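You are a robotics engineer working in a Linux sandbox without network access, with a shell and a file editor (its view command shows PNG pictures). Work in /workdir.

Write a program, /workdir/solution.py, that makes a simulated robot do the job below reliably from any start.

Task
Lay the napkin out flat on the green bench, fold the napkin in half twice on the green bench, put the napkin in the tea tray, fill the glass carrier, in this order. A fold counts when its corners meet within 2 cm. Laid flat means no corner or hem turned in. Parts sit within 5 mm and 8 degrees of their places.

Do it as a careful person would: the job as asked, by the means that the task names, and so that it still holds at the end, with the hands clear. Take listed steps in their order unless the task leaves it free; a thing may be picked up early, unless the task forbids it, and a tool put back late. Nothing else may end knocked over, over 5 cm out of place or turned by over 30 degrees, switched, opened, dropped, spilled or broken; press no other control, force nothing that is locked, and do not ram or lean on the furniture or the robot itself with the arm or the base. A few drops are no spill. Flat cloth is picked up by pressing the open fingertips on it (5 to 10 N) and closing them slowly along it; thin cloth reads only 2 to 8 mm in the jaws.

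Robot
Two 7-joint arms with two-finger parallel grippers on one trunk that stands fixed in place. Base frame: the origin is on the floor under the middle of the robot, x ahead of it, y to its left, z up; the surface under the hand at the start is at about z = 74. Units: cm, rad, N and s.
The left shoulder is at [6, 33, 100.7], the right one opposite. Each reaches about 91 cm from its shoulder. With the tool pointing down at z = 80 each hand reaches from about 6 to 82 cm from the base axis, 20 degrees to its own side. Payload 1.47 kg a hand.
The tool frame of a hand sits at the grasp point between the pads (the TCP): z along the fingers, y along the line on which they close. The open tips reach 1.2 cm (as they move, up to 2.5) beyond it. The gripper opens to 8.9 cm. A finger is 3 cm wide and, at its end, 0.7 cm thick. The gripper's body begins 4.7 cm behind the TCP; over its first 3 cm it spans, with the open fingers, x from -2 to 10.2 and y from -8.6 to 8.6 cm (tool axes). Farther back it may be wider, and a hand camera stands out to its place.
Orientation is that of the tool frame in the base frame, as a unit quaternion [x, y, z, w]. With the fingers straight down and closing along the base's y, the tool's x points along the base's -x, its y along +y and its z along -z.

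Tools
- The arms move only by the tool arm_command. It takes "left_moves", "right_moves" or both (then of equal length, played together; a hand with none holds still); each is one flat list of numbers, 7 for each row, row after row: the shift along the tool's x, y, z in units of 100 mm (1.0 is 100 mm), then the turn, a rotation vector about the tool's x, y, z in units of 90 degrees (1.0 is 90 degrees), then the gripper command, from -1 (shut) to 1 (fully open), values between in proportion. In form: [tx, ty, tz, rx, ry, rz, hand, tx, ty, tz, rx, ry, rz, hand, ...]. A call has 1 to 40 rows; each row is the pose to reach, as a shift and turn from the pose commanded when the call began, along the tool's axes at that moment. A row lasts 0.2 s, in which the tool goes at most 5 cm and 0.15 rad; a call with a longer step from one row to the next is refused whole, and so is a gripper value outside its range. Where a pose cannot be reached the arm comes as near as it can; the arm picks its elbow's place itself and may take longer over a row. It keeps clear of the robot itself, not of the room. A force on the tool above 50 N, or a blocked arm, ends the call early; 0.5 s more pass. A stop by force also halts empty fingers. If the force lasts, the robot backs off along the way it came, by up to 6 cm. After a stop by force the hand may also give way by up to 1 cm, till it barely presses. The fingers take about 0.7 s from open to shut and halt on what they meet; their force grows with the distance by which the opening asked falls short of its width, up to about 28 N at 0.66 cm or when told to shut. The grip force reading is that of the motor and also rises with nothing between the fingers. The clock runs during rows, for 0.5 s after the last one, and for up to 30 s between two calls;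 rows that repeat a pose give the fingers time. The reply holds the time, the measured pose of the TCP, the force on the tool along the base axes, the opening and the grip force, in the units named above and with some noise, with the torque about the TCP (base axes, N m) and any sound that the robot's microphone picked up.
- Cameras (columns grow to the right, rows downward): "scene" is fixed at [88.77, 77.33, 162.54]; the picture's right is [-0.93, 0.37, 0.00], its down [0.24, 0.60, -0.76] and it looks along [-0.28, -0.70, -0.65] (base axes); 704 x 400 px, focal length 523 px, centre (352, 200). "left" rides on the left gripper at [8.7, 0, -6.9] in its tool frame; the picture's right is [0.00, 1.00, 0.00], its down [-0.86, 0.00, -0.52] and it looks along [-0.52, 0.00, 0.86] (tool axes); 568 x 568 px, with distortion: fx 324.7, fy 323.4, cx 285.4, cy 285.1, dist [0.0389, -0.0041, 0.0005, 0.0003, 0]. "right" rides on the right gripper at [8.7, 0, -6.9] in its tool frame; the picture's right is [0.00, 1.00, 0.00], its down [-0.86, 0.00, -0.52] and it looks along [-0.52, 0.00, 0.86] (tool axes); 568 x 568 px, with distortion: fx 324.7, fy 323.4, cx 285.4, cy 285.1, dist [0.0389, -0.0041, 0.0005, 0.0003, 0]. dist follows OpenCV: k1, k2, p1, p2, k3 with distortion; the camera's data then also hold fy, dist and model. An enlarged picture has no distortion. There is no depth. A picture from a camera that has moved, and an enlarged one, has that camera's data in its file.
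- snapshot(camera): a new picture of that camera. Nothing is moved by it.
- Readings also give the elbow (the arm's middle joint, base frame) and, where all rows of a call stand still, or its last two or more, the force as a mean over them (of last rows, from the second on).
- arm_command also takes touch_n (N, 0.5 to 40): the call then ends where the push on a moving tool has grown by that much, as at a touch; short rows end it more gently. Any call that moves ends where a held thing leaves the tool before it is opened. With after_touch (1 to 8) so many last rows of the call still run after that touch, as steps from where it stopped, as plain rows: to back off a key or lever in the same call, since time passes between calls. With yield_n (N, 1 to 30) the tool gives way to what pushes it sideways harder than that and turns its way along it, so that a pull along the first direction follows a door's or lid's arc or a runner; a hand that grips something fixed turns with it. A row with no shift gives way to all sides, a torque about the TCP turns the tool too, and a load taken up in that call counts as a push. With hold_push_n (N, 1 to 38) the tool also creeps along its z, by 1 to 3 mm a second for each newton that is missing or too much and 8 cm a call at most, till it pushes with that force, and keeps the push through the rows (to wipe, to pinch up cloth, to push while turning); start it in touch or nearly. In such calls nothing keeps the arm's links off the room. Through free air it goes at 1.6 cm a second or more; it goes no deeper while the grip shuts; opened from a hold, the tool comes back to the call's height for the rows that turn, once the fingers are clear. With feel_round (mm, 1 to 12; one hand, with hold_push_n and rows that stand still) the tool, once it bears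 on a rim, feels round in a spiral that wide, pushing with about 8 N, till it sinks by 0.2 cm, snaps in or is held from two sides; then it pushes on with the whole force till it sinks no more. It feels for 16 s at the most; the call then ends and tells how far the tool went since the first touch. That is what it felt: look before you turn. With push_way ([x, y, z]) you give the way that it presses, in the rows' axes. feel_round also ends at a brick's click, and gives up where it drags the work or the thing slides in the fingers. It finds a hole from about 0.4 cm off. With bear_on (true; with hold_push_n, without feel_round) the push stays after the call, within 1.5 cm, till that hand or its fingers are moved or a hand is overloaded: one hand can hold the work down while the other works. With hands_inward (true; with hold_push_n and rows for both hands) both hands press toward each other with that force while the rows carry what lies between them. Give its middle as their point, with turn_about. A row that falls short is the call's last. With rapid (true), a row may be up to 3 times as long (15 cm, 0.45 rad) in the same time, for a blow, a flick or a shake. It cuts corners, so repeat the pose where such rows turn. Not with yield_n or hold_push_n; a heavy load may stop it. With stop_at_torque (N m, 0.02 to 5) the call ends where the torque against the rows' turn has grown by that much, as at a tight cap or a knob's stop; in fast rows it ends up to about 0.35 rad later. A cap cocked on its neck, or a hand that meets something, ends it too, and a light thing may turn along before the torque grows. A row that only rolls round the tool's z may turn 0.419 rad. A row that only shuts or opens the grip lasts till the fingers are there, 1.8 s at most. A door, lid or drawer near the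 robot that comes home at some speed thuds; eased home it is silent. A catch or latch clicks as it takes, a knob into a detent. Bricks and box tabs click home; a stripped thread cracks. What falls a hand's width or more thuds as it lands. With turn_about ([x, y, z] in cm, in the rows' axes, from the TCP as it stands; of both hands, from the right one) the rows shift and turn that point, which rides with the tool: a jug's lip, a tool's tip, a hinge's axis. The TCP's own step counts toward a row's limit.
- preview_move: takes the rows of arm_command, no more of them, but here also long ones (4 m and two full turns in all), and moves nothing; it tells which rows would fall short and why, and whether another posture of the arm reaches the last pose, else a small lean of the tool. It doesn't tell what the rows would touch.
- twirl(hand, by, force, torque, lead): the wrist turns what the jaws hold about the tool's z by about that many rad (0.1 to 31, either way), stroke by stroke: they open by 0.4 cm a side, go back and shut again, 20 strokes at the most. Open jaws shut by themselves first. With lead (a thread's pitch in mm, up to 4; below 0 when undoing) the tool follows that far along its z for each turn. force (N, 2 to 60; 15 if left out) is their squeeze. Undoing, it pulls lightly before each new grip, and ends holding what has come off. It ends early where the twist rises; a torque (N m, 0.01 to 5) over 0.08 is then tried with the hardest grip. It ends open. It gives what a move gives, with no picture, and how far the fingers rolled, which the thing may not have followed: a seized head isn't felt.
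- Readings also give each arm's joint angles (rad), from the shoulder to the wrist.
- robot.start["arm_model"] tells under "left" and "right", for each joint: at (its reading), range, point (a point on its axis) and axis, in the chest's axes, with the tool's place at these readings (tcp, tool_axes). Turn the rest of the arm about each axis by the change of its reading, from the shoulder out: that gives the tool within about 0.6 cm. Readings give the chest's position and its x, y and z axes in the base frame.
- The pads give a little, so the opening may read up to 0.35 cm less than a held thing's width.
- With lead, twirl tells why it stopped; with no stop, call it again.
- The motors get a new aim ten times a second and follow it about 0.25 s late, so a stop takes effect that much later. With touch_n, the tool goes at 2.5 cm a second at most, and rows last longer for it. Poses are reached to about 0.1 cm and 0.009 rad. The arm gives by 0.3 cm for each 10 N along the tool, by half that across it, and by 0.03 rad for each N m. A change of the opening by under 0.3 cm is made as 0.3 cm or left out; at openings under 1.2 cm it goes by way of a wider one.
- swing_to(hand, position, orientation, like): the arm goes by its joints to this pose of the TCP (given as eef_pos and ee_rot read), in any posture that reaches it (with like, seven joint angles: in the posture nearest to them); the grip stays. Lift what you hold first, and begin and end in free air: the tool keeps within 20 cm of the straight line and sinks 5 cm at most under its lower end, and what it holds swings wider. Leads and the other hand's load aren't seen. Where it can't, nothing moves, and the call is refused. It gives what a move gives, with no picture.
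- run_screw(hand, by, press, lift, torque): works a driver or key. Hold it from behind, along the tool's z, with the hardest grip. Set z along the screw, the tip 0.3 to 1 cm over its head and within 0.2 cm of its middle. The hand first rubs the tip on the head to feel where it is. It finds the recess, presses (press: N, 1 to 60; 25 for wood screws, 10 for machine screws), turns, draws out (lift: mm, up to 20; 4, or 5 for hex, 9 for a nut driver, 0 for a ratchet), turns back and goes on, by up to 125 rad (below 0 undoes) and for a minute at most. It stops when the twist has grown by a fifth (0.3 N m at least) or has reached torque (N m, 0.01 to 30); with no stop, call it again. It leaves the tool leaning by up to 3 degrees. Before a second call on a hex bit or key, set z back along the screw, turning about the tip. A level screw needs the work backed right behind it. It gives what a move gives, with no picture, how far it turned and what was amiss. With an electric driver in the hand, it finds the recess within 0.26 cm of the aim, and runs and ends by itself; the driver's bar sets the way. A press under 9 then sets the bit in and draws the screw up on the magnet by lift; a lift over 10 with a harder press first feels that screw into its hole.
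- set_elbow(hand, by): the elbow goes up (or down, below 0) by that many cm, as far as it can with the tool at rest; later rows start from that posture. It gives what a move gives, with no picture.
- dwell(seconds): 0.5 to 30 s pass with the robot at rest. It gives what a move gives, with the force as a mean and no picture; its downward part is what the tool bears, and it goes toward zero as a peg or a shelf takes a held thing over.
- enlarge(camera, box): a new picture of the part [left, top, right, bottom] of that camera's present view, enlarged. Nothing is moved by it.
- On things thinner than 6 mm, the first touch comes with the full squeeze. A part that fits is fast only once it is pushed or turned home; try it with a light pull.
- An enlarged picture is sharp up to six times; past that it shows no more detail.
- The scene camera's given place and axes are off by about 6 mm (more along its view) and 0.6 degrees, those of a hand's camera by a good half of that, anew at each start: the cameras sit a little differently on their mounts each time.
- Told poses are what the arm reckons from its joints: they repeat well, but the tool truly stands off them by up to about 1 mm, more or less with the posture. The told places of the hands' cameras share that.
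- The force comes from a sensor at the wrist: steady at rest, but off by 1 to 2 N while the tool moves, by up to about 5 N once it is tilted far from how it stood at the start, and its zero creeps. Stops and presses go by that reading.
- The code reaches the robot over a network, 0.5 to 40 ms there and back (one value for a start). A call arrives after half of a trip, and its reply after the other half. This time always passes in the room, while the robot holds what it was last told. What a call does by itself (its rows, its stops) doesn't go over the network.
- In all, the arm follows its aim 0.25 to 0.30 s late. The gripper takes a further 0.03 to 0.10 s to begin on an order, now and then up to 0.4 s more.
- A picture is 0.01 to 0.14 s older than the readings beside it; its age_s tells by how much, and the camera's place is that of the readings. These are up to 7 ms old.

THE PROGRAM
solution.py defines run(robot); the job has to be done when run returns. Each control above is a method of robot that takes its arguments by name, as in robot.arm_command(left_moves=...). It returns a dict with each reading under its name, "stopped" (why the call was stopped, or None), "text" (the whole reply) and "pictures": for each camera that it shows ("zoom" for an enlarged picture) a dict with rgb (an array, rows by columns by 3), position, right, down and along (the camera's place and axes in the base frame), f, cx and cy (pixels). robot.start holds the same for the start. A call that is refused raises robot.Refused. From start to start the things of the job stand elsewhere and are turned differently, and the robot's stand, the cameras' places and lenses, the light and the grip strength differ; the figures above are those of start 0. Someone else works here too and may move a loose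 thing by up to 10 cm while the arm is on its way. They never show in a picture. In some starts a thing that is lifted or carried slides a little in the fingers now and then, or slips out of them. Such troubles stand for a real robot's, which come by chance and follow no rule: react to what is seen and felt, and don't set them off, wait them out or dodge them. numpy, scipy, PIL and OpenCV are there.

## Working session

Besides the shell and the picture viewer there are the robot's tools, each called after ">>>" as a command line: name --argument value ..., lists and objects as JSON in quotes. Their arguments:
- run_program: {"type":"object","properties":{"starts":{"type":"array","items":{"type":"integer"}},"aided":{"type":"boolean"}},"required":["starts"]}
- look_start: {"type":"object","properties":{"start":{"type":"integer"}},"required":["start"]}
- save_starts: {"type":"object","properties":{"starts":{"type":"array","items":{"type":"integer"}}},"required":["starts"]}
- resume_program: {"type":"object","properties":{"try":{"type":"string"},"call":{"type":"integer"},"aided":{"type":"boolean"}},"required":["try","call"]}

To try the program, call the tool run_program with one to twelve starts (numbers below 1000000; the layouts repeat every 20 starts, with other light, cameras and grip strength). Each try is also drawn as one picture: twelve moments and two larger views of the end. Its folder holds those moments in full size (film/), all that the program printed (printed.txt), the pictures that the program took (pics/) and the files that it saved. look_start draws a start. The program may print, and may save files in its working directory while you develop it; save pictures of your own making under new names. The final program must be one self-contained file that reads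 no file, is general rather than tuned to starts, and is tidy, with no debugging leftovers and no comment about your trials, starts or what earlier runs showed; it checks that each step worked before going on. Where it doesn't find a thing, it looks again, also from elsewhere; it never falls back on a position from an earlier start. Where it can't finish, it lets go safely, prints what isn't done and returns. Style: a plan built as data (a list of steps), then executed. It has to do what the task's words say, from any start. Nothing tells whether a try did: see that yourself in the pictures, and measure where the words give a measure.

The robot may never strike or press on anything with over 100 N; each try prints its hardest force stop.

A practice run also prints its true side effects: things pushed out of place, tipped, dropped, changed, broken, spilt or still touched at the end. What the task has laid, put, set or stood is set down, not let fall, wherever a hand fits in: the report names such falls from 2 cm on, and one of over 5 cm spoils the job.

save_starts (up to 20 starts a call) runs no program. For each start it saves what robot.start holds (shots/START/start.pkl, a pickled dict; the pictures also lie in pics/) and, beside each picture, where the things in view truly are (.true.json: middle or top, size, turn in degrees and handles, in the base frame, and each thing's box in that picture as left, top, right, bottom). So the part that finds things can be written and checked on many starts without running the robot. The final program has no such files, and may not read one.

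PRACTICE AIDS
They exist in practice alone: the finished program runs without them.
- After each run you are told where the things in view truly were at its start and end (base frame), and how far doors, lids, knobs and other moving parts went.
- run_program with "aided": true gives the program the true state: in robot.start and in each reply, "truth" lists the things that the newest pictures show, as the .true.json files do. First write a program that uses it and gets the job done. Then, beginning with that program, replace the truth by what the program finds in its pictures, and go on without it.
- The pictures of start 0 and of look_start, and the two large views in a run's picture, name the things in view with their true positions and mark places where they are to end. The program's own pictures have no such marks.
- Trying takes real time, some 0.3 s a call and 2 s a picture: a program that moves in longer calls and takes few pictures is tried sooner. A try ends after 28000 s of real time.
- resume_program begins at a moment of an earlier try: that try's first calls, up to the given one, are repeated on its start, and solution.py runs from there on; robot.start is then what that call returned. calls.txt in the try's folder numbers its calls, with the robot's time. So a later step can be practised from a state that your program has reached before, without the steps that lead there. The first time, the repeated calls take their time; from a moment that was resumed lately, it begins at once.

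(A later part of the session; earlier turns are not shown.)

```bash
cd /workdir; wc -l parts/*; cat parts/p9_fold*
```

```text
    93 parts/p1_geometry.py
    90 parts/p2_view.py
   255 parts/p3_cloth.py
   160 parts/p4_things.py
   345 parts/p5_arms.py
   190 parts/p6_bench.py
   205 parts/p7_pinch.py
   400 parts/p8_napkin.py
   260 parts/p9_fold.py
   173 parts/pa_glasses.py
    65 parts/pb_plan.py
  2236 total
# ---------------------------------------------------------------- folding the napkin and moving it
RUN = 23.0                          # length of the drag that lays a fold down
FOLD_PINCH, GATHER = 3.6, 6.8       # openings of the jaws for the first fold and for the second
LEAD = (0.25, 0.1)                  # how far beyond the middle line the fingers take the napkin for them
ASKEW = {"left": -4.0, "right": -2.0}               # turn of the jaws that offsets the weave's bulge
TOP_LAYER = {1: (16.4, NAPKIN), 2: (16.3, 16.3)}    # its size after one fold and after two


def are_workable(poses):
    return all(within_reach(*entry) for entry in poses.items()) and gap_between(poses) > 2.0


class Folder:
    """Folds the napkin by lifting it at its middle line and drawing it down with both halves trailing."""

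    def __init__(self, arms, bench, spreader):
        self.arms, self.bench, self.spreader, self.fingers = arms, bench, spreader, spreader.fingers
        self.folds = 0              # how many it has; 0 also while it is lifted
        self.ahead = None           # heading from the first fold to the hems
        self.margins = None         # those of the weave at the far left corner, which stays on top
        self.seen = []              # the newest views of the folded napkin
        self.tops = []              # and those that show a smooth top layer, each with its weave

    def take(self, holds, pinch, least, most):
        """Pinch pleats, and smooth them away again if one is too thin or too thick. True if they are held."""
        if not self.fingers.approach(holds):
            raise Failure("the hands did not get over the napkin")
        if len(pinch(holds)) == len(holds) and all(least < self.arms.width(hand) < most for hand in holds):
            return True
        trace("   AGAIN", [self.arms.width(h) for h in holds])  # DBG
        self.fingers.smooth(holds)
        self.arms.withdraw()
        return False

    def carry(self, *stops, **options):
        if self.arms.move(*stops, **options) or not all(self.arms.holds(hand) for hand in HANDS if hand in stops[0]):
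            raise Failure("the napkin slipped from the fingers or caught on something")

    def drape_poses(self, holds, middle, way, height, trail=0.0):
        """The poses of two hands that hold a fold across a way, with its middle at a place and height."""
        left, right = (holds[hand].pose.tip[:2] for hand in HANDS)
        turn = wrap(way - 90 - heading(left - right), 180)
        half = norm(left - right) / 2 * unit(heading(left - right) + turn)
        return {hand: tips_pose(hand, middle + SIDE[hand] * half, height, hold.pose.yaw + turn, 0.0,
                                turned(hold.pose.lean, turn) - trail * hold.trail * unit(way))
                for hand, hold in holds.items()}

    def runway(self, holds, wish, way, width):
        """The place nearest to a wish at which a drag along a way can end, with room for cloth and hands."""
        posts, pleat = self.bench.posts(), holds["left"].pleat
        axes, best = unit(way + np.array([0, 90])), (np.inf, None)
        for shift in sorted(itertools.product(np.arange(-8, 9), np.arange(-3, 3.1, 0.5)), key=norm):
            end = wish + shift @ axes
            local = np.abs((posts[:, :2] - end) @ axes.T + ((RUN - pleat) / 2, 0)) - ((RUN + pleat) / 2 + 1, width / 2)
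            room = (norm(np.maximum(local, 0)) + np.minimum(local.max(1), 0) - posts[:, 2]).min()
            cost = 0.2 * norm(shift) + max(0.0, 1.0 - room)
            if cost >= best[0]:
                continue
            low = [self.drape_poses(holds, end + ahead * unit(way), way, 0.4) for ahead in (-4, 0, pleat + 0.5)]
            room = min(clearance(pose.but(grip=3.0), posts) for stop in low for pose in stop.values())
            low.append(self.drape_poses(holds, end, way, 0.4, 1))
            room = min(room, *(clearance(pose, posts) for pose in low[-1].values()))
            cost += 4 * max(0.0, 0.9 - room)
            high = self.drape_poses(holds, end - RUN * unit(way), way, NAPKIN / 2 - pleat + 3)
            if cost < best[0] and room > 0.2 and all(map(are_workable, low + [high])):
                best = (cost, end)
        trace("   runway", best, wish)  # DBG
        return best[1]

    def drape(self, holds, end, way):
        """Let the napkin hang from its pleats, then draw it down toward end, flat enough to sweep the hems back."""
        arms, pleat = self.arms, holds["left"].pleat
        left, right = (holds[hand].pose.tip[:2] for hand in HANDS)
        hang, folds, self.folds = NAPKIN / 2 - pleat, self.folds, 0
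        swing, drag = wrap(heading(left - right) + 90 - way, 180), unit(way)
        self.carry(*(self.drape_poses(holds, between((left + right) / 2, end - RUN * drag, share),
                                      way + (1 - share) * swing, height)
                     for share, height in ((0, 7), (0.4, hang), (1, hang + 3))), step=3.5)
        arms.reading = arms.robot.dwell(seconds=1.0)
        trace_gaps("   hung way %.0f" % way)  # DBG
        self.carry(*(self.drape_poses(holds, end - rest * drag, way, height, trail) for rest, height, trail
                     in ((RUN - 1, hang + 1.2, 0), (12, hang - 2.3, 0), (2, 1.6, 1), (0, 0.4, 1))), step=2.0)
        trace_gaps("   landed")  # DBG
        self.lay_over(self.drape_poses(holds, end, way, 0.4), way, pleat)
        self.folds, self.bench.napkin = folds + 1, end - (NAPKIN / 4 - pleat) * unit(way)
        self.look()

    def lay_over(self, poses, way, pleat):
        """Open the jaws a little, push the standing pleats over forward and press them down."""
        def shifted(ahead, up):
            return {hand: tips_pose(hand, pose.tip[:2] + ahead * unit(way), 0.35 + up, pose.yaw, 3.0, pose.lean)
                    for hand, pose in poses.items()}

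        ajar = {hand: self.arms.pose(hand).but(grip=1.6).over(0.3) for hand in HANDS}
        self.arms.move({**ajar, "rows": 3}, shifted(0, 0.1), shifted(0.5, 0.6 * pleat),
                       shifted(1.5 + 0.6 * pleat, 0.45 * pleat), shifted(1.5 + 0.7 * pleat, 0.1), step=0.9)
        self.arms.move(shifted(1.5 + 0.7 * pleat, 5.0))
        self.arms.withdraw()

    def fold_once(self):
        for inside in (2.5, 2.2, 2.6, 2.1, 2.9):
            weaves = [cloth.weave for cloth in self.bench.see_both_ways(44, BENCH + 0.2) if cloth.weave]
            trace("   weaves", [(len(w.found), w.margins, w.at((0, 0))) for w in weaves])  # DBG
            if not weaves:
                raise Failure("the napkin does not lie smooth")
            self.margins, (centre, self.ahead) = weaves[0].margins, self.bench.free_spot()
            holds = {}
            for hand in HANDS:
                points = [(ahead + LEAD[0], SIDE[hand] * (NAPKIN / 2 - inside)) for ahead in (-3, 0, 3)]
                near, middle, far = np.mean([weave.at(points) for weave in weaves], 0)
                yaw = heading(far - near) + 180 - 90 * SIDE[hand] + ASKEW[hand]
                holds[hand] = self.fingers.pressing(hand, middle, yaw, FOLD_PINCH, play=0.0)
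            if None not in holds.values():
                end = self.runway(holds, centre - 14 * unit(self.ahead), self.ahead + 180, NAPKIN)
                if end is not None and self.take(holds, self.fingers.pinch, 0.175, 0.5):
                    return self.drape(holds, end, self.ahead + 180)
        raise Failure("the fingers got no even hold on the napkin's middle")

    def fold_again(self):
        for at_fold, at_hems in ((2.4, 2.1), (2.9, 2.2)):
            if not self.tops:
                raise Failure("the folded napkin does not lie smooth")
            outline = np.vstack(self.outlines())
            beside = outline[np.abs(outline[:, 1] + NAPKIN / 2) < 4, 0]
            fold, hems = np.median(beside[beside < -8]), min(0.0, np.median(beside[beside > -8]))
            lines = {"left": (fold + at_fold, LEAD[1] + 0.2), "right": (hems - at_hems, LEAD[1])}
            lines = {hand: self.top_at([(ahead, lead - NAPKIN / 2 + aside) for aside in (-3.4, 0, 3.4)])
                     for hand, (ahead, lead) in lines.items()}
            trace("   sides", fold, hems, [(l[1], heading(l[2] - l[0])) for l in lines.values()])  # DBG
            holds, end = self.second_holds(lines)
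            if self.take(holds, self.fingers.gather, 0.225, 0.5):
                return self.drape(holds, end, self.ahead - 90)
            self.look()
        raise Failure("the fingers got no even hold on the folded napkin")

    def second_holds(self, lines):
        """Holds with the jaws closing along these lines, the left hand leant under the right; and the drag's end."""
        for lean in (28, 31, 34):
            holds = {hand: self.fingers.pressing(hand, middle, heading(left - right) - 90 * SIDE[hand], GATHER,
                                                 [lean * (hand == "left")], 0)
                     for hand, (right, middle, left) in lines.items()}
            if None not in holds.values() and are_workable({hand: hold.pose for hand, hold in holds.items()}):
                middle, way = np.mean([hold.pose.tip[:2] for hold in holds.values()], 0), self.ahead - 90
                holds["right"].trail = 45.0
                end = self.runway(holds, middle + 7 * unit(way), way, NAPKIN / 2 + 2)
                if end is not None:
                    return holds, end
        raise Failure("there is no room for the second fold")

    def frame(self, way):
        return [np.mean(values, 0) for values in zip(*(cloth.frame(way) for cloth in self.seen))]

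    def shift(self, goal, square_to):
        """Gather the folded napkin beside its fold, draw it down at a goal and smooth it there."""
        arms, floor = self.arms, self.bench.surface(goal) - BENCH
        middle, turn, size = self.frame(self.ahead - 90)
        offset = (size[0] / 2 - 1.6 - OPEN / 2) * unit(turn) + 2.0 * unit(turn + 90)
        hold = self.fingers.pressing("right", middle + offset, turn - 90, OPEN, play=0.0)
        self.folds = 0
        if hold is None:
            raise Failure("there is no room to take the folded napkin")
        hold.way = turn     # the finger nearer to the corners stays where it is, so that they stay together
        if not self.take({"right": hold}, self.fingers.gather, 0.1, OPEN):
            raise Failure("the fingers got no hold on the folded napkin")
        swing = wrap(square_to - turn, 90)
        start, way = arms.pose("right"), turn + swing
        end = goal + turned(offset, swing) - (hold.pleat - 1) * unit(way)

        def at(ahead, height):
            return {"right": tips_pose("right", end + ahead * unit(way), floor + height, hold.pose.yaw + swing)}

        self.carry(*({"right": start.but(xy=start.xy - back * unit(turn)).over(height)}
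                     for back, height in ((2, 4), (4, 10.5))), step=2.0)
        trace_gaps("   up")  # DBG
        # The tray's rim sweeps the hanging corners back, and the step back at the end turns the fold forward.
        descent = ((-18, 10), (-13, 7.5), (-9, 6.5), (-3.5, 4.9)) if floor else ((-9, 10), (-3.5, 5.6))
        self.carry(at(*descent[0]), step=3.0)
        self.carry(*(at(*stop) for stop in descent[1:]), at(1, 2.2), at(0, 0.7), step=1.2)
        trace_gaps("   landed %s" % arms.force("right"))  # DBG
        self.fingers.smooth({"right": hold})
        self.folds, self.ahead, self.bench.napkin = 2, way + 90, goal
        self.look()

    def put_in_tray(self):
        bench = self.bench
        self.shift(bench.tray[:2], bench.tray[2])
        if min(square_distance(cloth.outline, bench.tray[:2], bench.tray[2], TRAY_HALF).max()
               for cloth in self.seen) > 0.5:
            raise Failure("the napkin hangs over the tray's rim")

    def look(self):
        """Look at the folded napkin and read the weave of its top layer."""
        z = self.bench.surface(self.bench.napkin) + 0.3 + 0.1 * self.folds
        view = (43, z) if self.folds == 1 else (32, z, 4 * unit(self.ahead + 45))
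        self.seen = self.bench.see_both_ways(*view)
        self.ahead = self.frame(self.ahead)[1]
        self.tops = [(cloth, weave) for cloth in self.seen
                     if (weave := cloth.top_layer(self.ahead, self.margins, np.array(TOP_LAYER[self.folds])))]
        dump_views("strip" if self.folds == 1 else "stack" if z < BENCH + 0.7 else "tray", self.seen, self.ahead + 90 + 90 * self.folds, self.margins)  # DBG
        trace_fold("fold%d" % self.folds if z < BENCH + 0.7 else "tray", self.seen[0], self.ahead + 90 + 90 * self.folds)  # DBG

    def top_at(self, points):
        """The places of points of the top layer, given from its far left corner."""
        return np.mean([weave.at(points) for _, weave in self.tops], 0)

    def outlines(self):
        """The outline in each view, as points given in the same way."""
        return [weave.local(cloth.outline) for cloth, weave in self.tops]

    def gap(self):
        """How far apart the corners seem to lie that should meet, judged from the outline round the top layer."""
        if not self.tops:
            return np.inf
        ends = [self.outlines()]
        if self.folds == 1:
            ends.append([outline * (1, -1) - (0, NAPKIN) for outline in ends[0]])
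        return max(map(self.gap_at, ends))

    def gap_at(self, outlines):
        """The gap at the top layer's corner, from outlines that are given from there."""
        def measure(ahead, left):
            near = (ahead > -5) & (ahead < -1) & (left < -8) & (left > -20)
            return (ahead[left > -5].max(initial=-5), left[ahead > -5].max(initial=-5),
                    -ahead[left > -9].min(initial=0), -np.median(np.r_[left[near], -NAPKIN]),
                    -(ahead + left).max() / math.sqrt(2))

        # A lower layer that is too long shows beside the top one. One that is too short makes the top one longer.
        ahead, left, depth, width, dent = np.mean([measure(*outline.T) for outline in outlines], 0)
        trace("   gap_at", self.folds, ahead, left, depth, width, dent)  # DBG
        spread = (max(0.0, ahead) + 2 * max(0.0, depth - 17.0),
                  max(0.0, left) + 1.8 * max(0.0, width - 16.45) * (self.folds == 2))
        return norm(spread) + max(0.0, dent - (0.3 if self.folds == 2 else 0.9))

    def lay_out(self):
        """Lay the napkin out flat, after opening it if it is folded."""
        if self.folds == 2 and self.bench.surface(self.bench.napkin) > BENCH:
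            self.shift(*self.bench.free_spot())
        folds, self.folds = self.folds, 0
        if folds == 2:
            self.open_stack()
        elif folds == 1 and self.tops:
            self.open_strip()
        self.spreader.lay_flat()

    def open_strip(self):
        left, right = self.top_at([(0, 0), (0, -NAPKIN)])
        self.spreader.unfold(self.seen[0], Tip(left, (self.ahead + 180, self.ahead + 270), match=1.0, shared=1),
                             Tip(right, (self.ahead + 90, self.ahead + 180), match=1.0, shared=0))

    def open_stack(self):
        middle, turn, _ = self.frame(self.ahead)
        axes, outer = unit(turn + np.array([0, 90])), self.seen[0].ends_of_side(turn)[1]
        top = self.top_at((0, 0)) if self.tops else None
        if top is None or norm(top - outer) > 3:
            top = outer - (0.8, 1.2) @ axes
        upper, other = (Tip(xy, (turn + 180, turn + 270), match=1.0, shared=0)
                        for xy in (top, outer - (0.8, 0.8) @ axes))
        self.spreader.unfold(self.seen[0], upper, other, middle - 11 * axes[1])
```

```bash
cd /workdir; cat dev/x27.py; cat dev/vars.txt; cat dev/res.txt; cat parts/p1_geometry* | head -120
```

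```text
BASE=dict(lead=0.1,hems=2.1,G=6.8,to=1.8,push=9,h=0.4,alpha=0,lift=3.5)
VARS=eval(open('/workdir/dev/vars.txt').read())
def gather(fi,holds,V):
    arms=fi.arms; down=fi.touch_down({h:k.pose for h,k in holds.items()},0.25)
    arms.move(*({h:holds[h].raking(p,between(p.grip,V['to'],share)) for h,p in down.items()} for share in (0,0,0,0.15,0.3,0.45,0.6,0.8,1,1)),hold_push_n=V['push'])
    arms.move({h:arms.pose(h).raised(0.1+V['h']+0.03*arms.force(h)[2]) for h in holds})
    shut={h:arms.pose(h).but(grip=0.0).over(V['h']) for h in holds}
    arms.move(shut); W=[[arms.width(h) for h in holds]]
    for turn in (0,12,-12):
        jam=[h for h in holds if arms.width(h)>0.45]
        if jam:
            arms.move({h:shut[h].but(grip=1.9) for h in jam},{h:shut[h].but(grip=1.9,yaw=shut[h].yaw+turn) for h in jam},{h:shut[h].but(yaw=shut[h].yaw+turn) for h in jam},{h:shut[h] for h in jam}); W.append([arms.width(h) for h in holds])
    return W
def rel(o):
    E=own()[o]; return ' '.join('(%.1f %.1f %.1f)'%tuple(e) for e in (E-E[0])[1:])
def run(robot):
    k=ticket(); V={**BASE,**VARS[k]}
    arms,b=restore(robot); S=Spreader(arms,b); F=Folder(arms,b,S); b.glasses=[np.array([40.,30.])]; b.shows_stray=lambda v:False
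    o=[3,0,1,2]; F.folds=1; F.ahead=0.0; F.margins=np.array([2.89,0.46]); F.look()
    outline=np.vstack(F.outlines()); beside=outline[np.abs(outline[:,1]+NAPKIN/2)<4,0]
    fold,hems=np.median(beside[beside<-8]),min(0.0,np.median(beside[beside>-8]))
    lines={"left":(fold+2.4,V['lead']+0.2),"right":(hems-V['hems'],V['lead'])}
    lines={h:F.top_at([(a+np.tan(np.radians(V['alpha']))*s,l-NAPKIN/2+s) for s in (-3.4,0,3.4)]) for h,(a,l) in lines.items()}
    global GATHER; GATHER=V['G']
    holds,end=F.second_holds(lines); F.fingers.approach(holds); W=gather(F.fingers,holds,V)
    out=[]; global trace_gaps
    def trace_gaps(tag):
        out.append(rel(o))
    F.lay_over=lambda *a:None; F.look=lambda:None
    F.drape(holds,end,F.ahead-90); E=own()
    open('/workdir/dev/res.txt','a').write(f"{k} {VARS[k]} {W} hung {out[0]} landed {out[1]} gap {norm(E[:,None]-E).max():.2f}\n")
[{},dict(lead=-0.15),dict(hems=1.6),dict(hems=2.7),dict(to=1.2),dict(G=7.6),dict(push=13),dict(alpha=2)]
0 {} [[1.12, 0.35], [1.12, 0.35], [0.8, 0.35], [0.91, 0.35]] hung (1.5 -0.8 -0.4) (-1.7 -3.7 -1.2) (-1.4 -3.7 -0.7) landed (0.8 0.4 -0.4) (-3.1 0.7 -0.5) (-2.4 -0.3 -0.5) gap 3.91
"""Lay a napkin flat, fold it twice, put it in the tea tray and fill the glass carrier.

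Lengths are in cm and angles in degrees, all in the robot's base frame.
"""
import contextlib
import itertools
import math
from dataclasses import dataclass, replace
from functools import cached_property

import cv2
import numpy as np
from scipy import ndimage, optimize
from scipy.interpolate import RBFInterpolator
from scipy.spatial import cKDTree
from scipy.spatial.transform import Rotation

# ---------------------------------------------------------------- sizes
BENCH = 74.0                        # height of the bench top
NAPKIN = 33.5                       # side of the napkin
CHECK, STRIPE = 3.35, 0.92          # period of its checks, width of a stripe
TRAY_HALF, TRAY_BASE, TRAY_ROUND = 12.4, 12.0, 1.8      # half widths, corner radius
TRAY_RIM, TRAY_FLOOR = BENCH + 2.2, BENCH + 0.4
GLASS_RADIUS, GLASS_RIM = 2.7, BENCH + 8.0
RING_RADIUS, RING_OFFSET, RING_HEIGHT = 2.76, 5.2, BENCH + 4.55
WIRE, FLOOR_RADIUS, HANDLE_TOP = 0.16, 3.0, BENCH + 13.3

MEET = 2.0                          # the corners of a fold are to lie this near to each other
PATIENCE, OVERTIME = 520.0, 330.0   # s: uneven folds are made anew for so long, and the last one gets so much more

SHOULDER = {"left": np.array([6.0, 33.0, 100.7]), "right": np.array([6.0, -33.0, 100.7])}
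HANDS = tuple(SHOULDER)
SIDE = {"left": 1, "right": -1}
CLEAR = BENCH + 20.0                # a hand travels over everything at this height
OPEN = 8.9                          # widest opening of the jaws
CAMERA = np.array([8.7, 0.0, -6.9])  # place of a hand's camera in its tool frame


class Failure(Exception):
    """A step could not be done."""


class Moved(Failure):
    """Something is no longer where it was last seen."""


# ---------------------------------------------------------------- geometry
def unit(angle):
    """Unit vector(s) in the plane of the bench."""
    return np.stack([np.cos(np.radians(angle)), np.sin(np.radians(angle))], -1)


def heading(vector):
    return np.degrees(np.arctan2(vector[..., 1], vector[..., 0]))


def norm(vector):
    return np.linalg.norm(vector, axis=-1)


def wrap(angle, period=360.0):
    return (angle + period / 2) % period - period / 2


def turned(vector, angle):
    return norm(vector) * unit(heading(vector) + angle)


def between(start, goal, share):
    return start + share * (goal - start)


def at_height(xy, z):
    xy = np.asarray(xy, float)
    return np.concatenate([xy, np.broadcast_to(z, xy.shape[:-1])[..., None]], -1)


def crossing(point_a, way_a, point_b, way_b):
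    """Where two lines in the plane meet."""
    return point_a + way_a * np.linalg.solve(np.array([way_a, -way_b]).T, point_b - point_a)[0]


def square(centre, turn, half):
    """Corners of a square: near left, near right, far right, far left at turn 0."""
    return centre + half * math.sqrt(2) * unit(turn + np.array([135.0, 225.0, 315.0, 45.0]))


def square_distance(xy, centre, turn, half):
    """Signed distance of points from a square's outline, below 0 inside."""
    local = np.abs((xy - centre) @ unit(turn + np.array([0.0, 90.0])).T) - half
    return norm(np.maximum(local, 0)) + np.minimum(local.max(-1), 0)
```

```bash
cd /workdir; cat parts/p7_pinch*; cat parts/pb_plan*; cat parts/p6_bench*
```

```text
# ---------------------------------------------------------------- pinching cloth
PINCH = 3.2                         # opening of the jaws for a pinch at a corner: a wider pleat turns the hem in
SPREAD = 0.6                        # the jaws open this much wider to draw the pleat flat again
ALONG, INSIDE = 2.2, 1.6            # the middle of that pinch: along one hem, and in from it
LEANS = sorted(range(-42, 43, 7), key=abs)


@dataclass(eq=False)
class Hold:
    """How a hand takes the napkin: its pose with the open fingertips on the cloth."""
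    pose: Pose
    cost: float = 0.0
    tip: Tip = None
    way: float = None       # heading of the finger that moves; None if both close on the middle
    trail: float = 0.0      # how far the fingers lean back along the cloth as they lay it down

    @property
    def pleat(self):
        return self.pose.grip / 2

    def outward(self, pose):
        """The way in which the moving finger opens when the hand is at a pose."""
        return np.zeros(2) if self.way is None else unit(self.way + pose.yaw - self.pose.yaw)

    def with_jaws(self, pose, grip):
        """A pose with the jaws opened or shut."""
        return pose.but(xy=pose.xy + self.outward(pose) * (grip - pose.grip) / 2, grip=grip)

    def raking(self, pose, grip):
        """A pose with the jaws opened or shut and the fingertips as high as before."""
        return self.with_jaws(pose, grip).raised(tip_length(grip) - tip_length(pose.grip))

    def carried_to(self, pose):
        """The hold after the shut hand has carried it to a pose."""
        turn, pose = pose.yaw - self.pose.yaw, self.with_jaws(pose, self.pose.grip)
        tip = replace(self.tip, xy=pose.tip[:2] + turned(self.tip.xy - self.pose.tip[:2], turn),
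                      hems=tuple(hem + turn for hem in self.tip.hems))
        return Hold(pose, 0.0, tip, self.way + turn)


class Fingers:
    """Pinches pleats in the napkin, and lets them go again."""

    def __init__(self, arms, bench):
        self.arms, self.bench = arms, bench

    def pressing(self, hand, xy, yaw, grip, leans=LEANS, play=2.0):
        """The most upright hold, if any, with both fingertips on the bench or in the tray and room for the hand."""
        posts, holds, tray = self.bench.posts(), [], self.bench.tray
        fingers = xy + np.linspace(-0.5, 0.5, 5)[:, None] * (grip + 1.4) * unit(yaw + 90)
        outside = square_distance(fingers, tray[:2], tray[2], TRAY_HALF)
        if outside.min() < 0 and outside.max() > -1:
            return None
        yaw = bearing(hand, xy) + (yaw - bearing(hand, xy)) % 360
        for lean in leans:
            pose = Pose(0, 0, 0, yaw, *(lean * unit(yaw)), grip).over(0, self.bench.surface(xy)).tip_at(xy)
            ends = [pose.but(xy=pose.xy + side * play * unit(yaw + 90)) for side in (1, -1)]
            if len(holds) < 3 and all(within_reach(hand, end) for end in ends + [pose.over(6)]):
                room = min(clearance(pose, posts), distance_from(posts, arm_points(hand, pose)) - 4.5)
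                holds.append(Hold(pose, abs(lean) / 20 + 2 * max(0.0, 1.0 - room) if room > 0.25 else np.inf))
        best = min(holds, key=lambda hold: hold.cost, default=None)
        return best if best and np.isfinite(best.cost) else None

    def options(self, hand, tip):
        """The ways for a hand to pinch a tip, with the jaws closing along one of its hems."""
        holds, wider = [], 0.0 if tip.is_corner or tip.missing is not None else 1.3
        for side, turn in itertools.product((0, 1), (90, 270)):
            hem = tip.hems[side]
            xy = tip.xy + (ALONG + 0.8 * wider) * unit(hem) + INSIDE * unit(hem + 90 - 180 * side)
            hold = self.pressing(hand, xy, hem + 180 + turn, PINCH + wider)
            if hold:
                cost = hold.cost + abs(hold.pose.yaw - 150) / 400 + 2 * tip.cramped[side]
                holds.append(Hold(hold.pose, cost, tip, hem + 180))
        return holds

    def aim(self, hand, hold):
        """The hold corrected by a close look, or None if the cloth is no longer there."""
        if hold.tip.shared is not None:     # the outline may be that of a lower layer
            return hold
        cloth = Cloth(Map(self.arms.look(hand), hold.tip.xy, 12, BENCH + 0.2, cell=0.06))
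        trace_cloth(cloth, "aim", [hold.tip.xy, hold.pose.tip[:2]])  # DBG
        if not cloth.found:
            return None
        tips = [tip for tip in cloth.tips() if tip.is_corner
                and norm(tip.xy - hold.tip.xy) < (2.5 if tip.match > 0.9 else 1.2)]
        places = np.array([tip.xy for tip in tips]) if tips else cloth.outline
        shift = places[norm(places - hold.tip.xy).argmin()] - hold.tip.xy
        trace("   aim", hand, shift, [round(t.match, 2) for t in tips])  # DBG
        if norm(shift) > 2.5:
            return None
        if not tips:        # an edge that stands off the bench shows aside
            shift = shift * (0.0 if hold.tip.is_corner else 0.5)
        aimed = replace(hold, tip=replace(hold.tip, xy=hold.tip.xy + shift),
                        pose=hold.pose.but(xy=hold.pose.xy + shift))
        return aimed if clearance(aimed.pose, self.bench.posts()) > 0.15 else hold

    def approach(self, holds):
        """Bring the hands over their holds."""
        return self.arms.travel({hand: hold.pose.over(5.5) for hand, hold in holds.items()})

    def touch_down(self, poses, thickness=0.05):
        """Set the fingertips on the cloth. Returns the poses that the hands then have, or None."""
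        if self.arms.move({hand: pose.raised(1.4) for hand, pose in poses.items()},
                          {**{hand: pose.raised(thickness) for hand, pose in poses.items()}, "step": 0.5}):
            return None
        return {hand: self.arms.pose(hand) for hand in poses}

    def pinch(self, holds):
        """Press the fingertips on the cloth, close them and lift a little. Returns the holds that took."""
        arms, down = self.arms, self.touch_down({hand: hold.pose for hand, hold in holds.items()})
        if down:
            shut = {hand: holds[hand].with_jaws(pose, 0.0) for hand, pose in down.items()}
            arms.move({**down, "rows": 3}, {**shut, "rows": 4}, hold_push_n=7)
        arms.move({hand: arms.pose(hand).raised(2.5) for hand in holds}, step=1.5)
        trace("   lifted", [arms.width(h) for h in holds])  # DBG
        return self.still_held(holds, 0.135)

    def gather(self, holds):
        """Pinch several layers at once. The jaws shut off the bench, or they would squeeze the lowest one out."""
        arms, down = self.arms, self.touch_down({hand: hold.pose for hand, hold in holds.items()}, 0.25)
        if down:
            arms.move(*({hand: holds[hand].raking(pose, between(pose.grip, 1.8, share)) for hand, pose in down.items()}
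                        for share in (0, 0, 0, 0.15, 0.3, 0.45, 0.6, 0.8, 1, 1)), hold_push_n=9)
            trace_gaps("   gathered %s" % [(arms.width(h), arms.force(h)[2]) for h in holds])  # DBG
            arms.move({hand: arms.pose(hand).raised(0.5 + 0.03 * arms.force(hand)[2]) for hand in holds})
            arms.move({hand: arms.pose(hand).but(grip=0.0).over(0.4, self.bench.surface(hold.pose.tip[:2]))
                       for hand, hold in holds.items()})
            trace_gaps("   shut %s" % [arms.width(h) for h in holds])  # DBG
        return self.still_held(holds)

    def still_held(self, holds, least=0.07):
        """The holds that are firm. The other hands open, lest a thread of the cloth goes along with them."""
        arms = self.arms
        weak = {hand: arms.pose(hand).but(grip=2.0) for hand in holds
                if arms.grip[hand] == 0 and arms.width(hand) <= least}
        if weak:
            arms.move({**weak, "rows": 2})
        return {hand: hold for hand, hold in holds.items() if arms.holds(hand)}

    def iron(self, holds, pull=0.0):
        """Press the pleats on the bench and open the fingers on them, which draws them flat; then pull."""
        arms = self.arms
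        arms.move({hand: arms.pose(hand).over(0.1, self.bench.surface(arms.pose(hand).tip[:2])) for hand in holds},
                  step=0.8)
        down = {hand: arms.pose(hand) for hand in holds}
        spread = {hand: hold.with_jaws(down[hand], hold.pose.grip + SPREAD).but(z=down[hand].z - 0.25)
                  for hand, hold in holds.items()}
        pulled = {hand: pose.but(xy=pose.xy + pull * holds[hand].outward(pose)) for hand, pose in spread.items()}
        arms.move({**down, "rows": 2}, {**spread, "rows": 4}, {**pulled, "step": 0.9}, hold_push_n=4)
        trace("   ironed", [(arms.pose(h).z, arms.force(h)) for h in holds])  # DBG
        arms.move({hand: arms.pose(hand).over(5) for hand in holds}, step=2.0)

    def smooth(self, holds):
        """Open the jaws with the fingertips bearing lightly on the cloth, which draws wide pleats flat."""
        arms, shut = self.arms, {hand: self.arms.pose(hand) for hand in holds}

        def opened(share, height):
            return {hand: holds[hand].with_jaws(pose, share * holds[hand].pose.grip)
                    .over(height - 0.15, self.bench.surface(pose.tip[:2])) for hand, pose in shut.items()}

        arms.move(*({**opened(share, height), "rows": 2, "step": 1.5}
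                    for share, height in ((0, 0.4), (0.25, 0.1), (0.5, 0), (0.75, 0), (1, 0), (1, 0))))
        trace("   ironed", [(arms.force(h), arms.pose(h).z) for h in holds])  # DBG
        arms.move({hand: arms.pose(hand).raised(5) for hand in holds}, step=2.0)

    def wipe(self, hand, hold):
        """Hold the cloth down with one finger and wipe along it with the other, till the jaws are open."""
        arms, start = self.arms, hold.raking(hold.pose, 1.3)
        if arms.travel({hand: start.over(4)}):
            down = self.touch_down({hand: start})
            if down:
                grips = np.interp(range(13), (2, 11), (start.grip, hold.pose.grip))
                arms.move(*({hand: hold.raking(down[hand], grip)} for grip in grips), hold_push_n=6)
            arms.move({hand: arms.pose(hand).raised(3)}, step=1.5)

    def stroke(self, strokes, push=4.0):
        """Press shut fingers on the cloth and slide it, each hand from one place to another."""
        poses = {}
        for hand, (start, end) in strokes.items():
            holds = [self.pressing(hand, start, yaw, 0.0) for yaw in range(0, 360, 30)]
            holds = [hold for hold in holds if hold and clearance(hold.pose.tip_at(end), self.bench.posts()) > 0.25]
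            if holds:
                poses[hand] = min(holds, key=lambda hold: hold.cost + abs(hold.pose.yaw - 150) / 100).pose
        trace("   stroke", {h: (strokes[h][1] - strokes[h][0], p.numbers[3:6]) for h, p in poses.items()})  # DBG
        arms = self.arms
        if poses and arms.travel({hand: pose.over(4) for hand, pose in poses.items()}):
            down = self.touch_down(poses)
            if down:
                arms.move({**down, "rows": 3}, {**{hand: pose.tip_at(strokes[hand][1]) for hand, pose in down.items()},
                                                "step": 0.8}, hold_push_n=push)
                trace("   stroked", [arms.force(h) for h in poses])  # DBG
            arms.move({hand: arms.pose(hand).raised(3) for hand in poses}, step=1.5)

    def give_up(self):
        """Lower whatever cloth is still held as far as there is room, and let it go."""
        arms, low = self.arms, {}
        for hand in filter(arms.holds, HANDS):
            pose, posts = arms.pose(hand), self.bench.posts()
            low[hand] = next((pose.over(height) for height in (1, 3, 6, 10, 15)
                              if clearance(pose.over(height).but(grip=3), posts) > 1), pose)
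        if low:
            arms.move(low, step=3.0)
        self.still_held(dict.fromkeys(HANDS), least=OPEN)


# ---------------------------------------------------------------- the plan
@dataclass
class Step:
    """A part of the job. Its act raises a Failure if it goes wrong; its measure tells by how many cm it is off."""
    name: str
    act: object
    back_to: str = None     # the step to begin again with; by default itself
    tries: int = 3
    measure: object = None
    limit: float = 0.0      # how far off it may be
    aim: float = np.inf     # what is farther off than this is made anew, while there is time


def make_plan(spreader, folder, loader):
    room = "make room for the napkin"
    return [Step(room, loader.make_room, tries=8),
            Step("lay the napkin out flat", folder.lay_out, room, 8, spreader.stray, 1.2),
            Step("fold the napkin in half", folder.fold_once, room, 8, folder.gap, MEET, 1.0),
            Step("fold the napkin in half again", folder.fold_again, room, 8, folder.gap, MEET, 2.2),
            Step("put the napkin in the tray", folder.put_in_tray, room, 8, folder.gap, MEET, 2.1),
            *(Step(f"stand glass {number} in the carrier", loader.load_glass, tries=4) for number in (1, 2, 3, 4))]


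def execute(plan, bench, let_go):
    """Do the steps in order, going back where one goes wrong. Returns what is not done."""
    names, amiss, index = [step.name for step in plan], {}, 0
    while index < len(plan):
        step = plan[index]
        try:
            if not bench.known:
                bench.survey()
            step.act()
            off, spent = step.measure() if step.measure else 0.0, bench.arms.clock / PATIENCE
            amiss[index] = None if off <= step.limit else f"{off:.1f} cm off" if np.isfinite(off) else "rumpled"
            again = spent < 1 and off > step.aim + 0.5 * spent
            trace("EST", ["room", "flat", "strip", "stack", "tray", *"1234"][index], off)  # DBG
            if index == 1: trace("FLAT", 0, own().tolist() if own() is not None else None)  # DBG
        except Exception as failure:
            import traceback; trace("FAIL", failure if isinstance(failure, Failure) else "EXC " + traceback.format_exc())  # DBG
            amiss[index], again = str(failure), True
            let_go()
            bench.known &= not isinstance(failure, Moved)
            step.tries -= 1
            if step.tries == 0 or step.back_to and bench.arms.clock > PATIENCE + OVERTIME:
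                break
        print(f"{bench.arms.clock:.0f} s, {step.name}: {amiss[index] or 'done'}{', once more' if again else ''}")
        if again and index in (2, 3, 4): trace("UNFOLD", step.name)  # DBG
        index = names.index(step.back_to or step.name) if again else index + 1
    return [f"{name} ({amiss[k]})" for k, name in enumerate(names[:index + 1]) if amiss[k]] + names[index + 1:]


def run(robot):
    robot = Spy(robot)  # DBG
    arms = Arms(robot)
    bench = Bench(arms)
    spreader, loader = Spreader(arms, bench), Loader(arms, bench)

    def let_go():
        loader.give_up()
        spreader.give_up()

    undone = execute(make_plan(spreader, Folder(arms, bench, spreader), loader), bench, let_go)
    for hand in HANDS:
        arms.park(hand)
    print("Not done: " + "; ".join(undone) if undone else "The job is done.")
# ---------------------------------------------------------------- what stands where
class Bench:
    """Finds the things on the bench and remembers where they were last seen."""

    def __init__(self, arms):
        self.arms = arms
        self.napkin = self.tray = self.carrier = None
        self.glasses = []           # those that stand on the bench
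        self.filled = set()         # the rings of the carrier that hold one
        self.front = 0.0            # x of the bench's front edge
        self.strays = []            # where the last view seemed to show a thing out of place
        self.known = False          # whether all this is up to date

    def posts(self, without=None):
        """Everything that a hand must keep clear of, as upright cylinders."""
        posts = [(*glass, GLASS_RADIUS, GLASS_RIM) for glass in self.glasses if glass is not without]
        posts += [(*ring, FLOOR_RADIUS, RING_HEIGHT + WIRE) for ring in ring_places(self.carrier)]
        posts += [(*ring_places(self.carrier)[ring], GLASS_RADIUS, GLASS_RIM + SEAT) for ring in self.filled]
        posts.append((*self.carrier[:2], 1.5, HANDLE_TOP - 0.3))
        corners = square(self.tray[:2], self.tray[2], TRAY_HALF - 0.4)
        for a, b in zip(corners, np.roll(corners, 1, 0)):
            posts += [(*point, 0.55, TRAY_RIM) for point in np.linspace(a, b, 26)[1:-1]]
        return np.array(posts)

    def surface(self, xy):
        """The height of what lies under a place."""
        return TRAY_FLOOR if square_distance(xy, self.tray[:2], self.tray[2], TRAY_HALF) < 0 else BENCH

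    def view_pose(self, hand, centre, height, yaw):
        """The pose, if any, that has the camera this high over a place and the fingers beside it."""
        for tilt in (16, 22, 10, 4):
            pose = Pose(0, 0, 0, yaw, *(-tilt * unit(yaw)))
            eye = at_height(centre + 0.01 * height * (tilt - 16) * unit(yaw), BENCH + height)
            pose = Pose(*(eye - pose.axes @ CAMERA), yaw, *pose.lean)
            if within_reach(hand, pose):
                return pose
        return None

    def view(self, hand, centre, height, yaws):
        """Look down on a place, from the first of the yaws that the arm reaches, else from nearby."""
        arms, other = self.arms, HANDS[hand == "left"]
        if not arms.holds(other) and norm(arms.pose(other).xy - centre) < 28:
            arms.park(other)
        for back, yaw in itertools.product(sorted(range(27, -13, -3), key=abs), yaws):
            pose = self.view_pose(hand, centre - back * unit(bearing(hand, centre)), height, yaw)
            if pose is None or arms.holds(other) and gap_between({hand: pose, other: arms.pose(other)}) < 6:
                continue
            if arms.travel({hand: pose.but(grip=0.0) if arms.holds(hand) else pose}):
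                return arms.look(hand)
        raise Failure("no view of the bench could be reached")

    def handy_yaws(self, hand, yaws=(90, 180, 270)):
        return sorted(yaws, key=lambda yaw: abs(yaw - self.arms.pose(hand).yaw))

    def survey(self):
        """Find everything from several sides, and from that the errors of the hands' cameras."""
        scene = View(self.arms.robot.start["pictures"]["scene"])
        middle = np.array([50.0, -15.0])
        cloth = Cloth(Map(scene, middle, 45, BENCH + 2, cell=0.25))
        heap = cloth.centre if cloth.found else middle
        tray, carrier = find_tray(scene, middle, 70), find_carrier(scene, middle, 45)
        tray = heap - (0, 30) if tray is None else tray[:2]
        carrier = heap + (0, 30) if carrier is None else carrier[:2]
        trace("scene", heap, tray, carrier)  # DBG
        self.napkin = heap if self.napkin is None else self.napkin
        self.arms.aside["right"] = tray[1] - 4
        beside = np.array([(self.front_in(scene, heap) + carrier[0]) / 2, carrier[1]])
        tour = [("left", beside, 36, 45), ("left", carrier, 24, 150), ("left", beside, 36, 260)]
        turns = self.handy_yaws("right", (70, 270))
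        tour += [("right", tray, 42, turns[0]), ("right", (tray + heap) / 2, 30, 180),
                 ("right", heap + (0, 6), 45, turns[1])]
        search = [("left", np.array([x, y]), 45, 180) for x, y in ((33, 15), (33, 0), (58, 20), (58, 0))]
        search += [("right", np.array([x, y]), 45, 180) for x, y in ((45, -55), (58, -35), (45, -15))]
        views = []
        for count, (hand, centre, height, yaw) in enumerate(tour + search, 1):
            views.append((hand, self.view(hand, centre, height, [yaw, 180])))
            if count >= len(tour) and self.take_stock(views):
                self.known = True
                return
        if self.tray is None:
            raise Failure("the tray or the carrier was not found")
        self.known = True

    def take_stock(self, views):
        """Calibrate the cameras on these views and note what they show. True if nothing is missing."""
        trays, carriers = ([find(view, view.place[:2], 35) for _, view in views] for find in (find_tray, find_carrier))
        trays, carriers = borne_out(trays), borne_out(carriers)
        if trays is None or carriers is None:
            return False
        self.arms.mounts = calibrate([(hand, view, landmarks(view, tray, carrier))
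                                      for (hand, view), tray, carrier in zip(views, trays, carriers)])
        views = [View(view.picture, self.arms.mounts[hand]) for hand, view in views]
        trays, carriers = ([pose for view, rough in zip(views, roughs) if rough is not None
                            and (pose := find(view, rough[:2], 25)) is not None]
                           for find, roughs in ((find_tray, trays), (find_carrier, carriers)))
        if not trays or not carriers:
            return False
        self.tray = trays[0]
        self.note_carrier(carriers[0])
        seen = np.reshape([glass for view in views for glass in find_glasses(view, view.place[:2], 35)
                           if norm(glass - ring_places(self.carrier)).min() > 4.5], (-1, 2))
        self.glasses = []
        for glass in seen:
            same = seen[norm(seen - glass) < 1]
            if len(same) > 1 and all(norm(glass - known) > 4 for known in self.glasses):
                self.glasses.append(same.mean(0))
        self.front = min(self.front_in(view, view.place[:2]) for view in views)
        trace("stock", self.arms.mounts, "rms %.3f" % calibrate.rms, self.tray, self.carrier, self.glasses, self.front)  # DBG
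        return len(self.glasses) + len(self.filled) >= 4

    def front_in(self, view, near):
        """The least x at which a view shows the green bench."""
        chart = Map(view, near, 40, cell=0.5)
        green = ndimage.binary_opening(bare_bench(chart), iterations=2)
        return chart.grid[largest_patch(green, green)][:, 0].min(initial=near[0])

    def note_carrier(self, pose):
        """Note the carrier's pose, with its rings numbered as before. Returns whether it has stayed put."""
        old = pose if self.carrier is None else self.carrier
        self.carrier = np.array([*pose[:2], old[2] + wrap(pose[2] - old[2], 90)])
        return norm(ring_places(self.carrier) - ring_places(old)).max() < 2

    def shows_stray(self, view):
        """Follow the tray in a view. Returns whether it seems to show a glass or the carrier in a new place."""
        near = view.place[:2]
        tray, carrier = find_tray(view, near), find_carrier(view, near, 35)
        if tray is not None and norm(tray[:2] - self.tray[:2]) > 0.6:
            trace("   tray now", tray, self.tray)  # DBG
            self.tray = tray
        known, before = np.vstack([*self.glasses, ring_places(self.carrier)]), self.strays
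        # Seen aslant, the foot of a glass can pass for its mouth.
        self.strays = [glass for glass in find_glasses(view, near, 35)
                       if 1.5 + 0.2 * norm(glass - near) < norm(glass - known).min() < 12]
        if carrier is not None and 1.5 < norm(carrier[:2] - self.carrier[:2]) < 15:
            self.strays.append(carrier[:2])
        if self.strays: trace("   strays", self.strays, near)  # DBG
        if any(norm(place - other) < 1.5 for place in self.strays for other in before):
            raise Moved("a glass or the carrier has been moved")
        return bool(self.strays)

    def see_napkin(self, hand="right", whole=True, height=45.0, z=BENCH + 0.2):
        """The napkin as seen from above, whole if it can be."""
        best = None
        for attempt, shift in enumerate([(0, 0), (0, 0), (8, 0), (-8, 0), (0, -20), (0, 20)]):
            order = np.roll(self.handy_yaws(hand), -attempt)
            view = self.view(hand, self.napkin + shift, height + 3 * min(attempt, 2), order)
            if self.shows_stray(view) and attempt == 0:
                continue
            cloth = Cloth(Map(view, view.place[:2], 40, z, cell=0.2))
            if cloth.found:
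                self.napkin = (cloth.outline.min(0) + cloth.outline.max(0)) / 2
                cloth = Cloth(Map(view, self.napkin, 28, z), self.front + 1.5)
                trace_cloth(cloth)  # DBG
                if cloth.found and (cloth.whole or not whole):
                    return cloth
                if cloth.found and best is not None:
                    return max(best, cloth, key=lambda seen: seen.area)
                best = cloth if cloth.found else None
        raise Failure("the napkin was not found")

    def see_both_ways(self, height, z, aside=(0, 0)):
        """The napkin from above with the hand turned two opposite ways, so that the camera's errors cancel."""
        views = [self.view("right", self.napkin + aside, height, [yaw]) for yaw in self.handy_yaws("right", (90, 270))]
        try:
            for view in views:
                self.shows_stray(view)
        except Moved:
            self.survey()
        cloths = [Cloth(Map(view, self.napkin, 26, z), self.front + 1.5) for view in views]
        if not all(cloth.found for cloth in cloths):
            raise Failure("the napkin is no longer where it lay")
        for cloth in cloths: trace_cloth(cloth, "both")  # DBG
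        return cloths

    def free_spot(self):
        """The centre and turn at which the flat napkin has most room and is well in reach."""
        posts = self.posts()
        nearest = max(32.0, self.front + 3.0) + NAPKIN / 2
        margins = posts[:, 2] + 0.8 * (posts[:, 3] > TRAY_RIM)

        def merit(spot):
            room = (square_distance(posts[:, :2], spot[:2], spot[2], NAPKIN / 2) - margins).min()
            return min(room, 2 + 0.2 * (room - 2)) - 0.1 * (spot[0] - nearest) - 0.04 * abs(spot[2])

        spots = itertools.product(nearest + np.arange(0, 4, 1.5),
                                  np.arange(self.tray[1] + 24, self.tray[1] + 48, 0.25), range(-10, 11, 2))
        spot = max(map(np.array, spots), key=merit)
        return spot[:2], spot[2]
```

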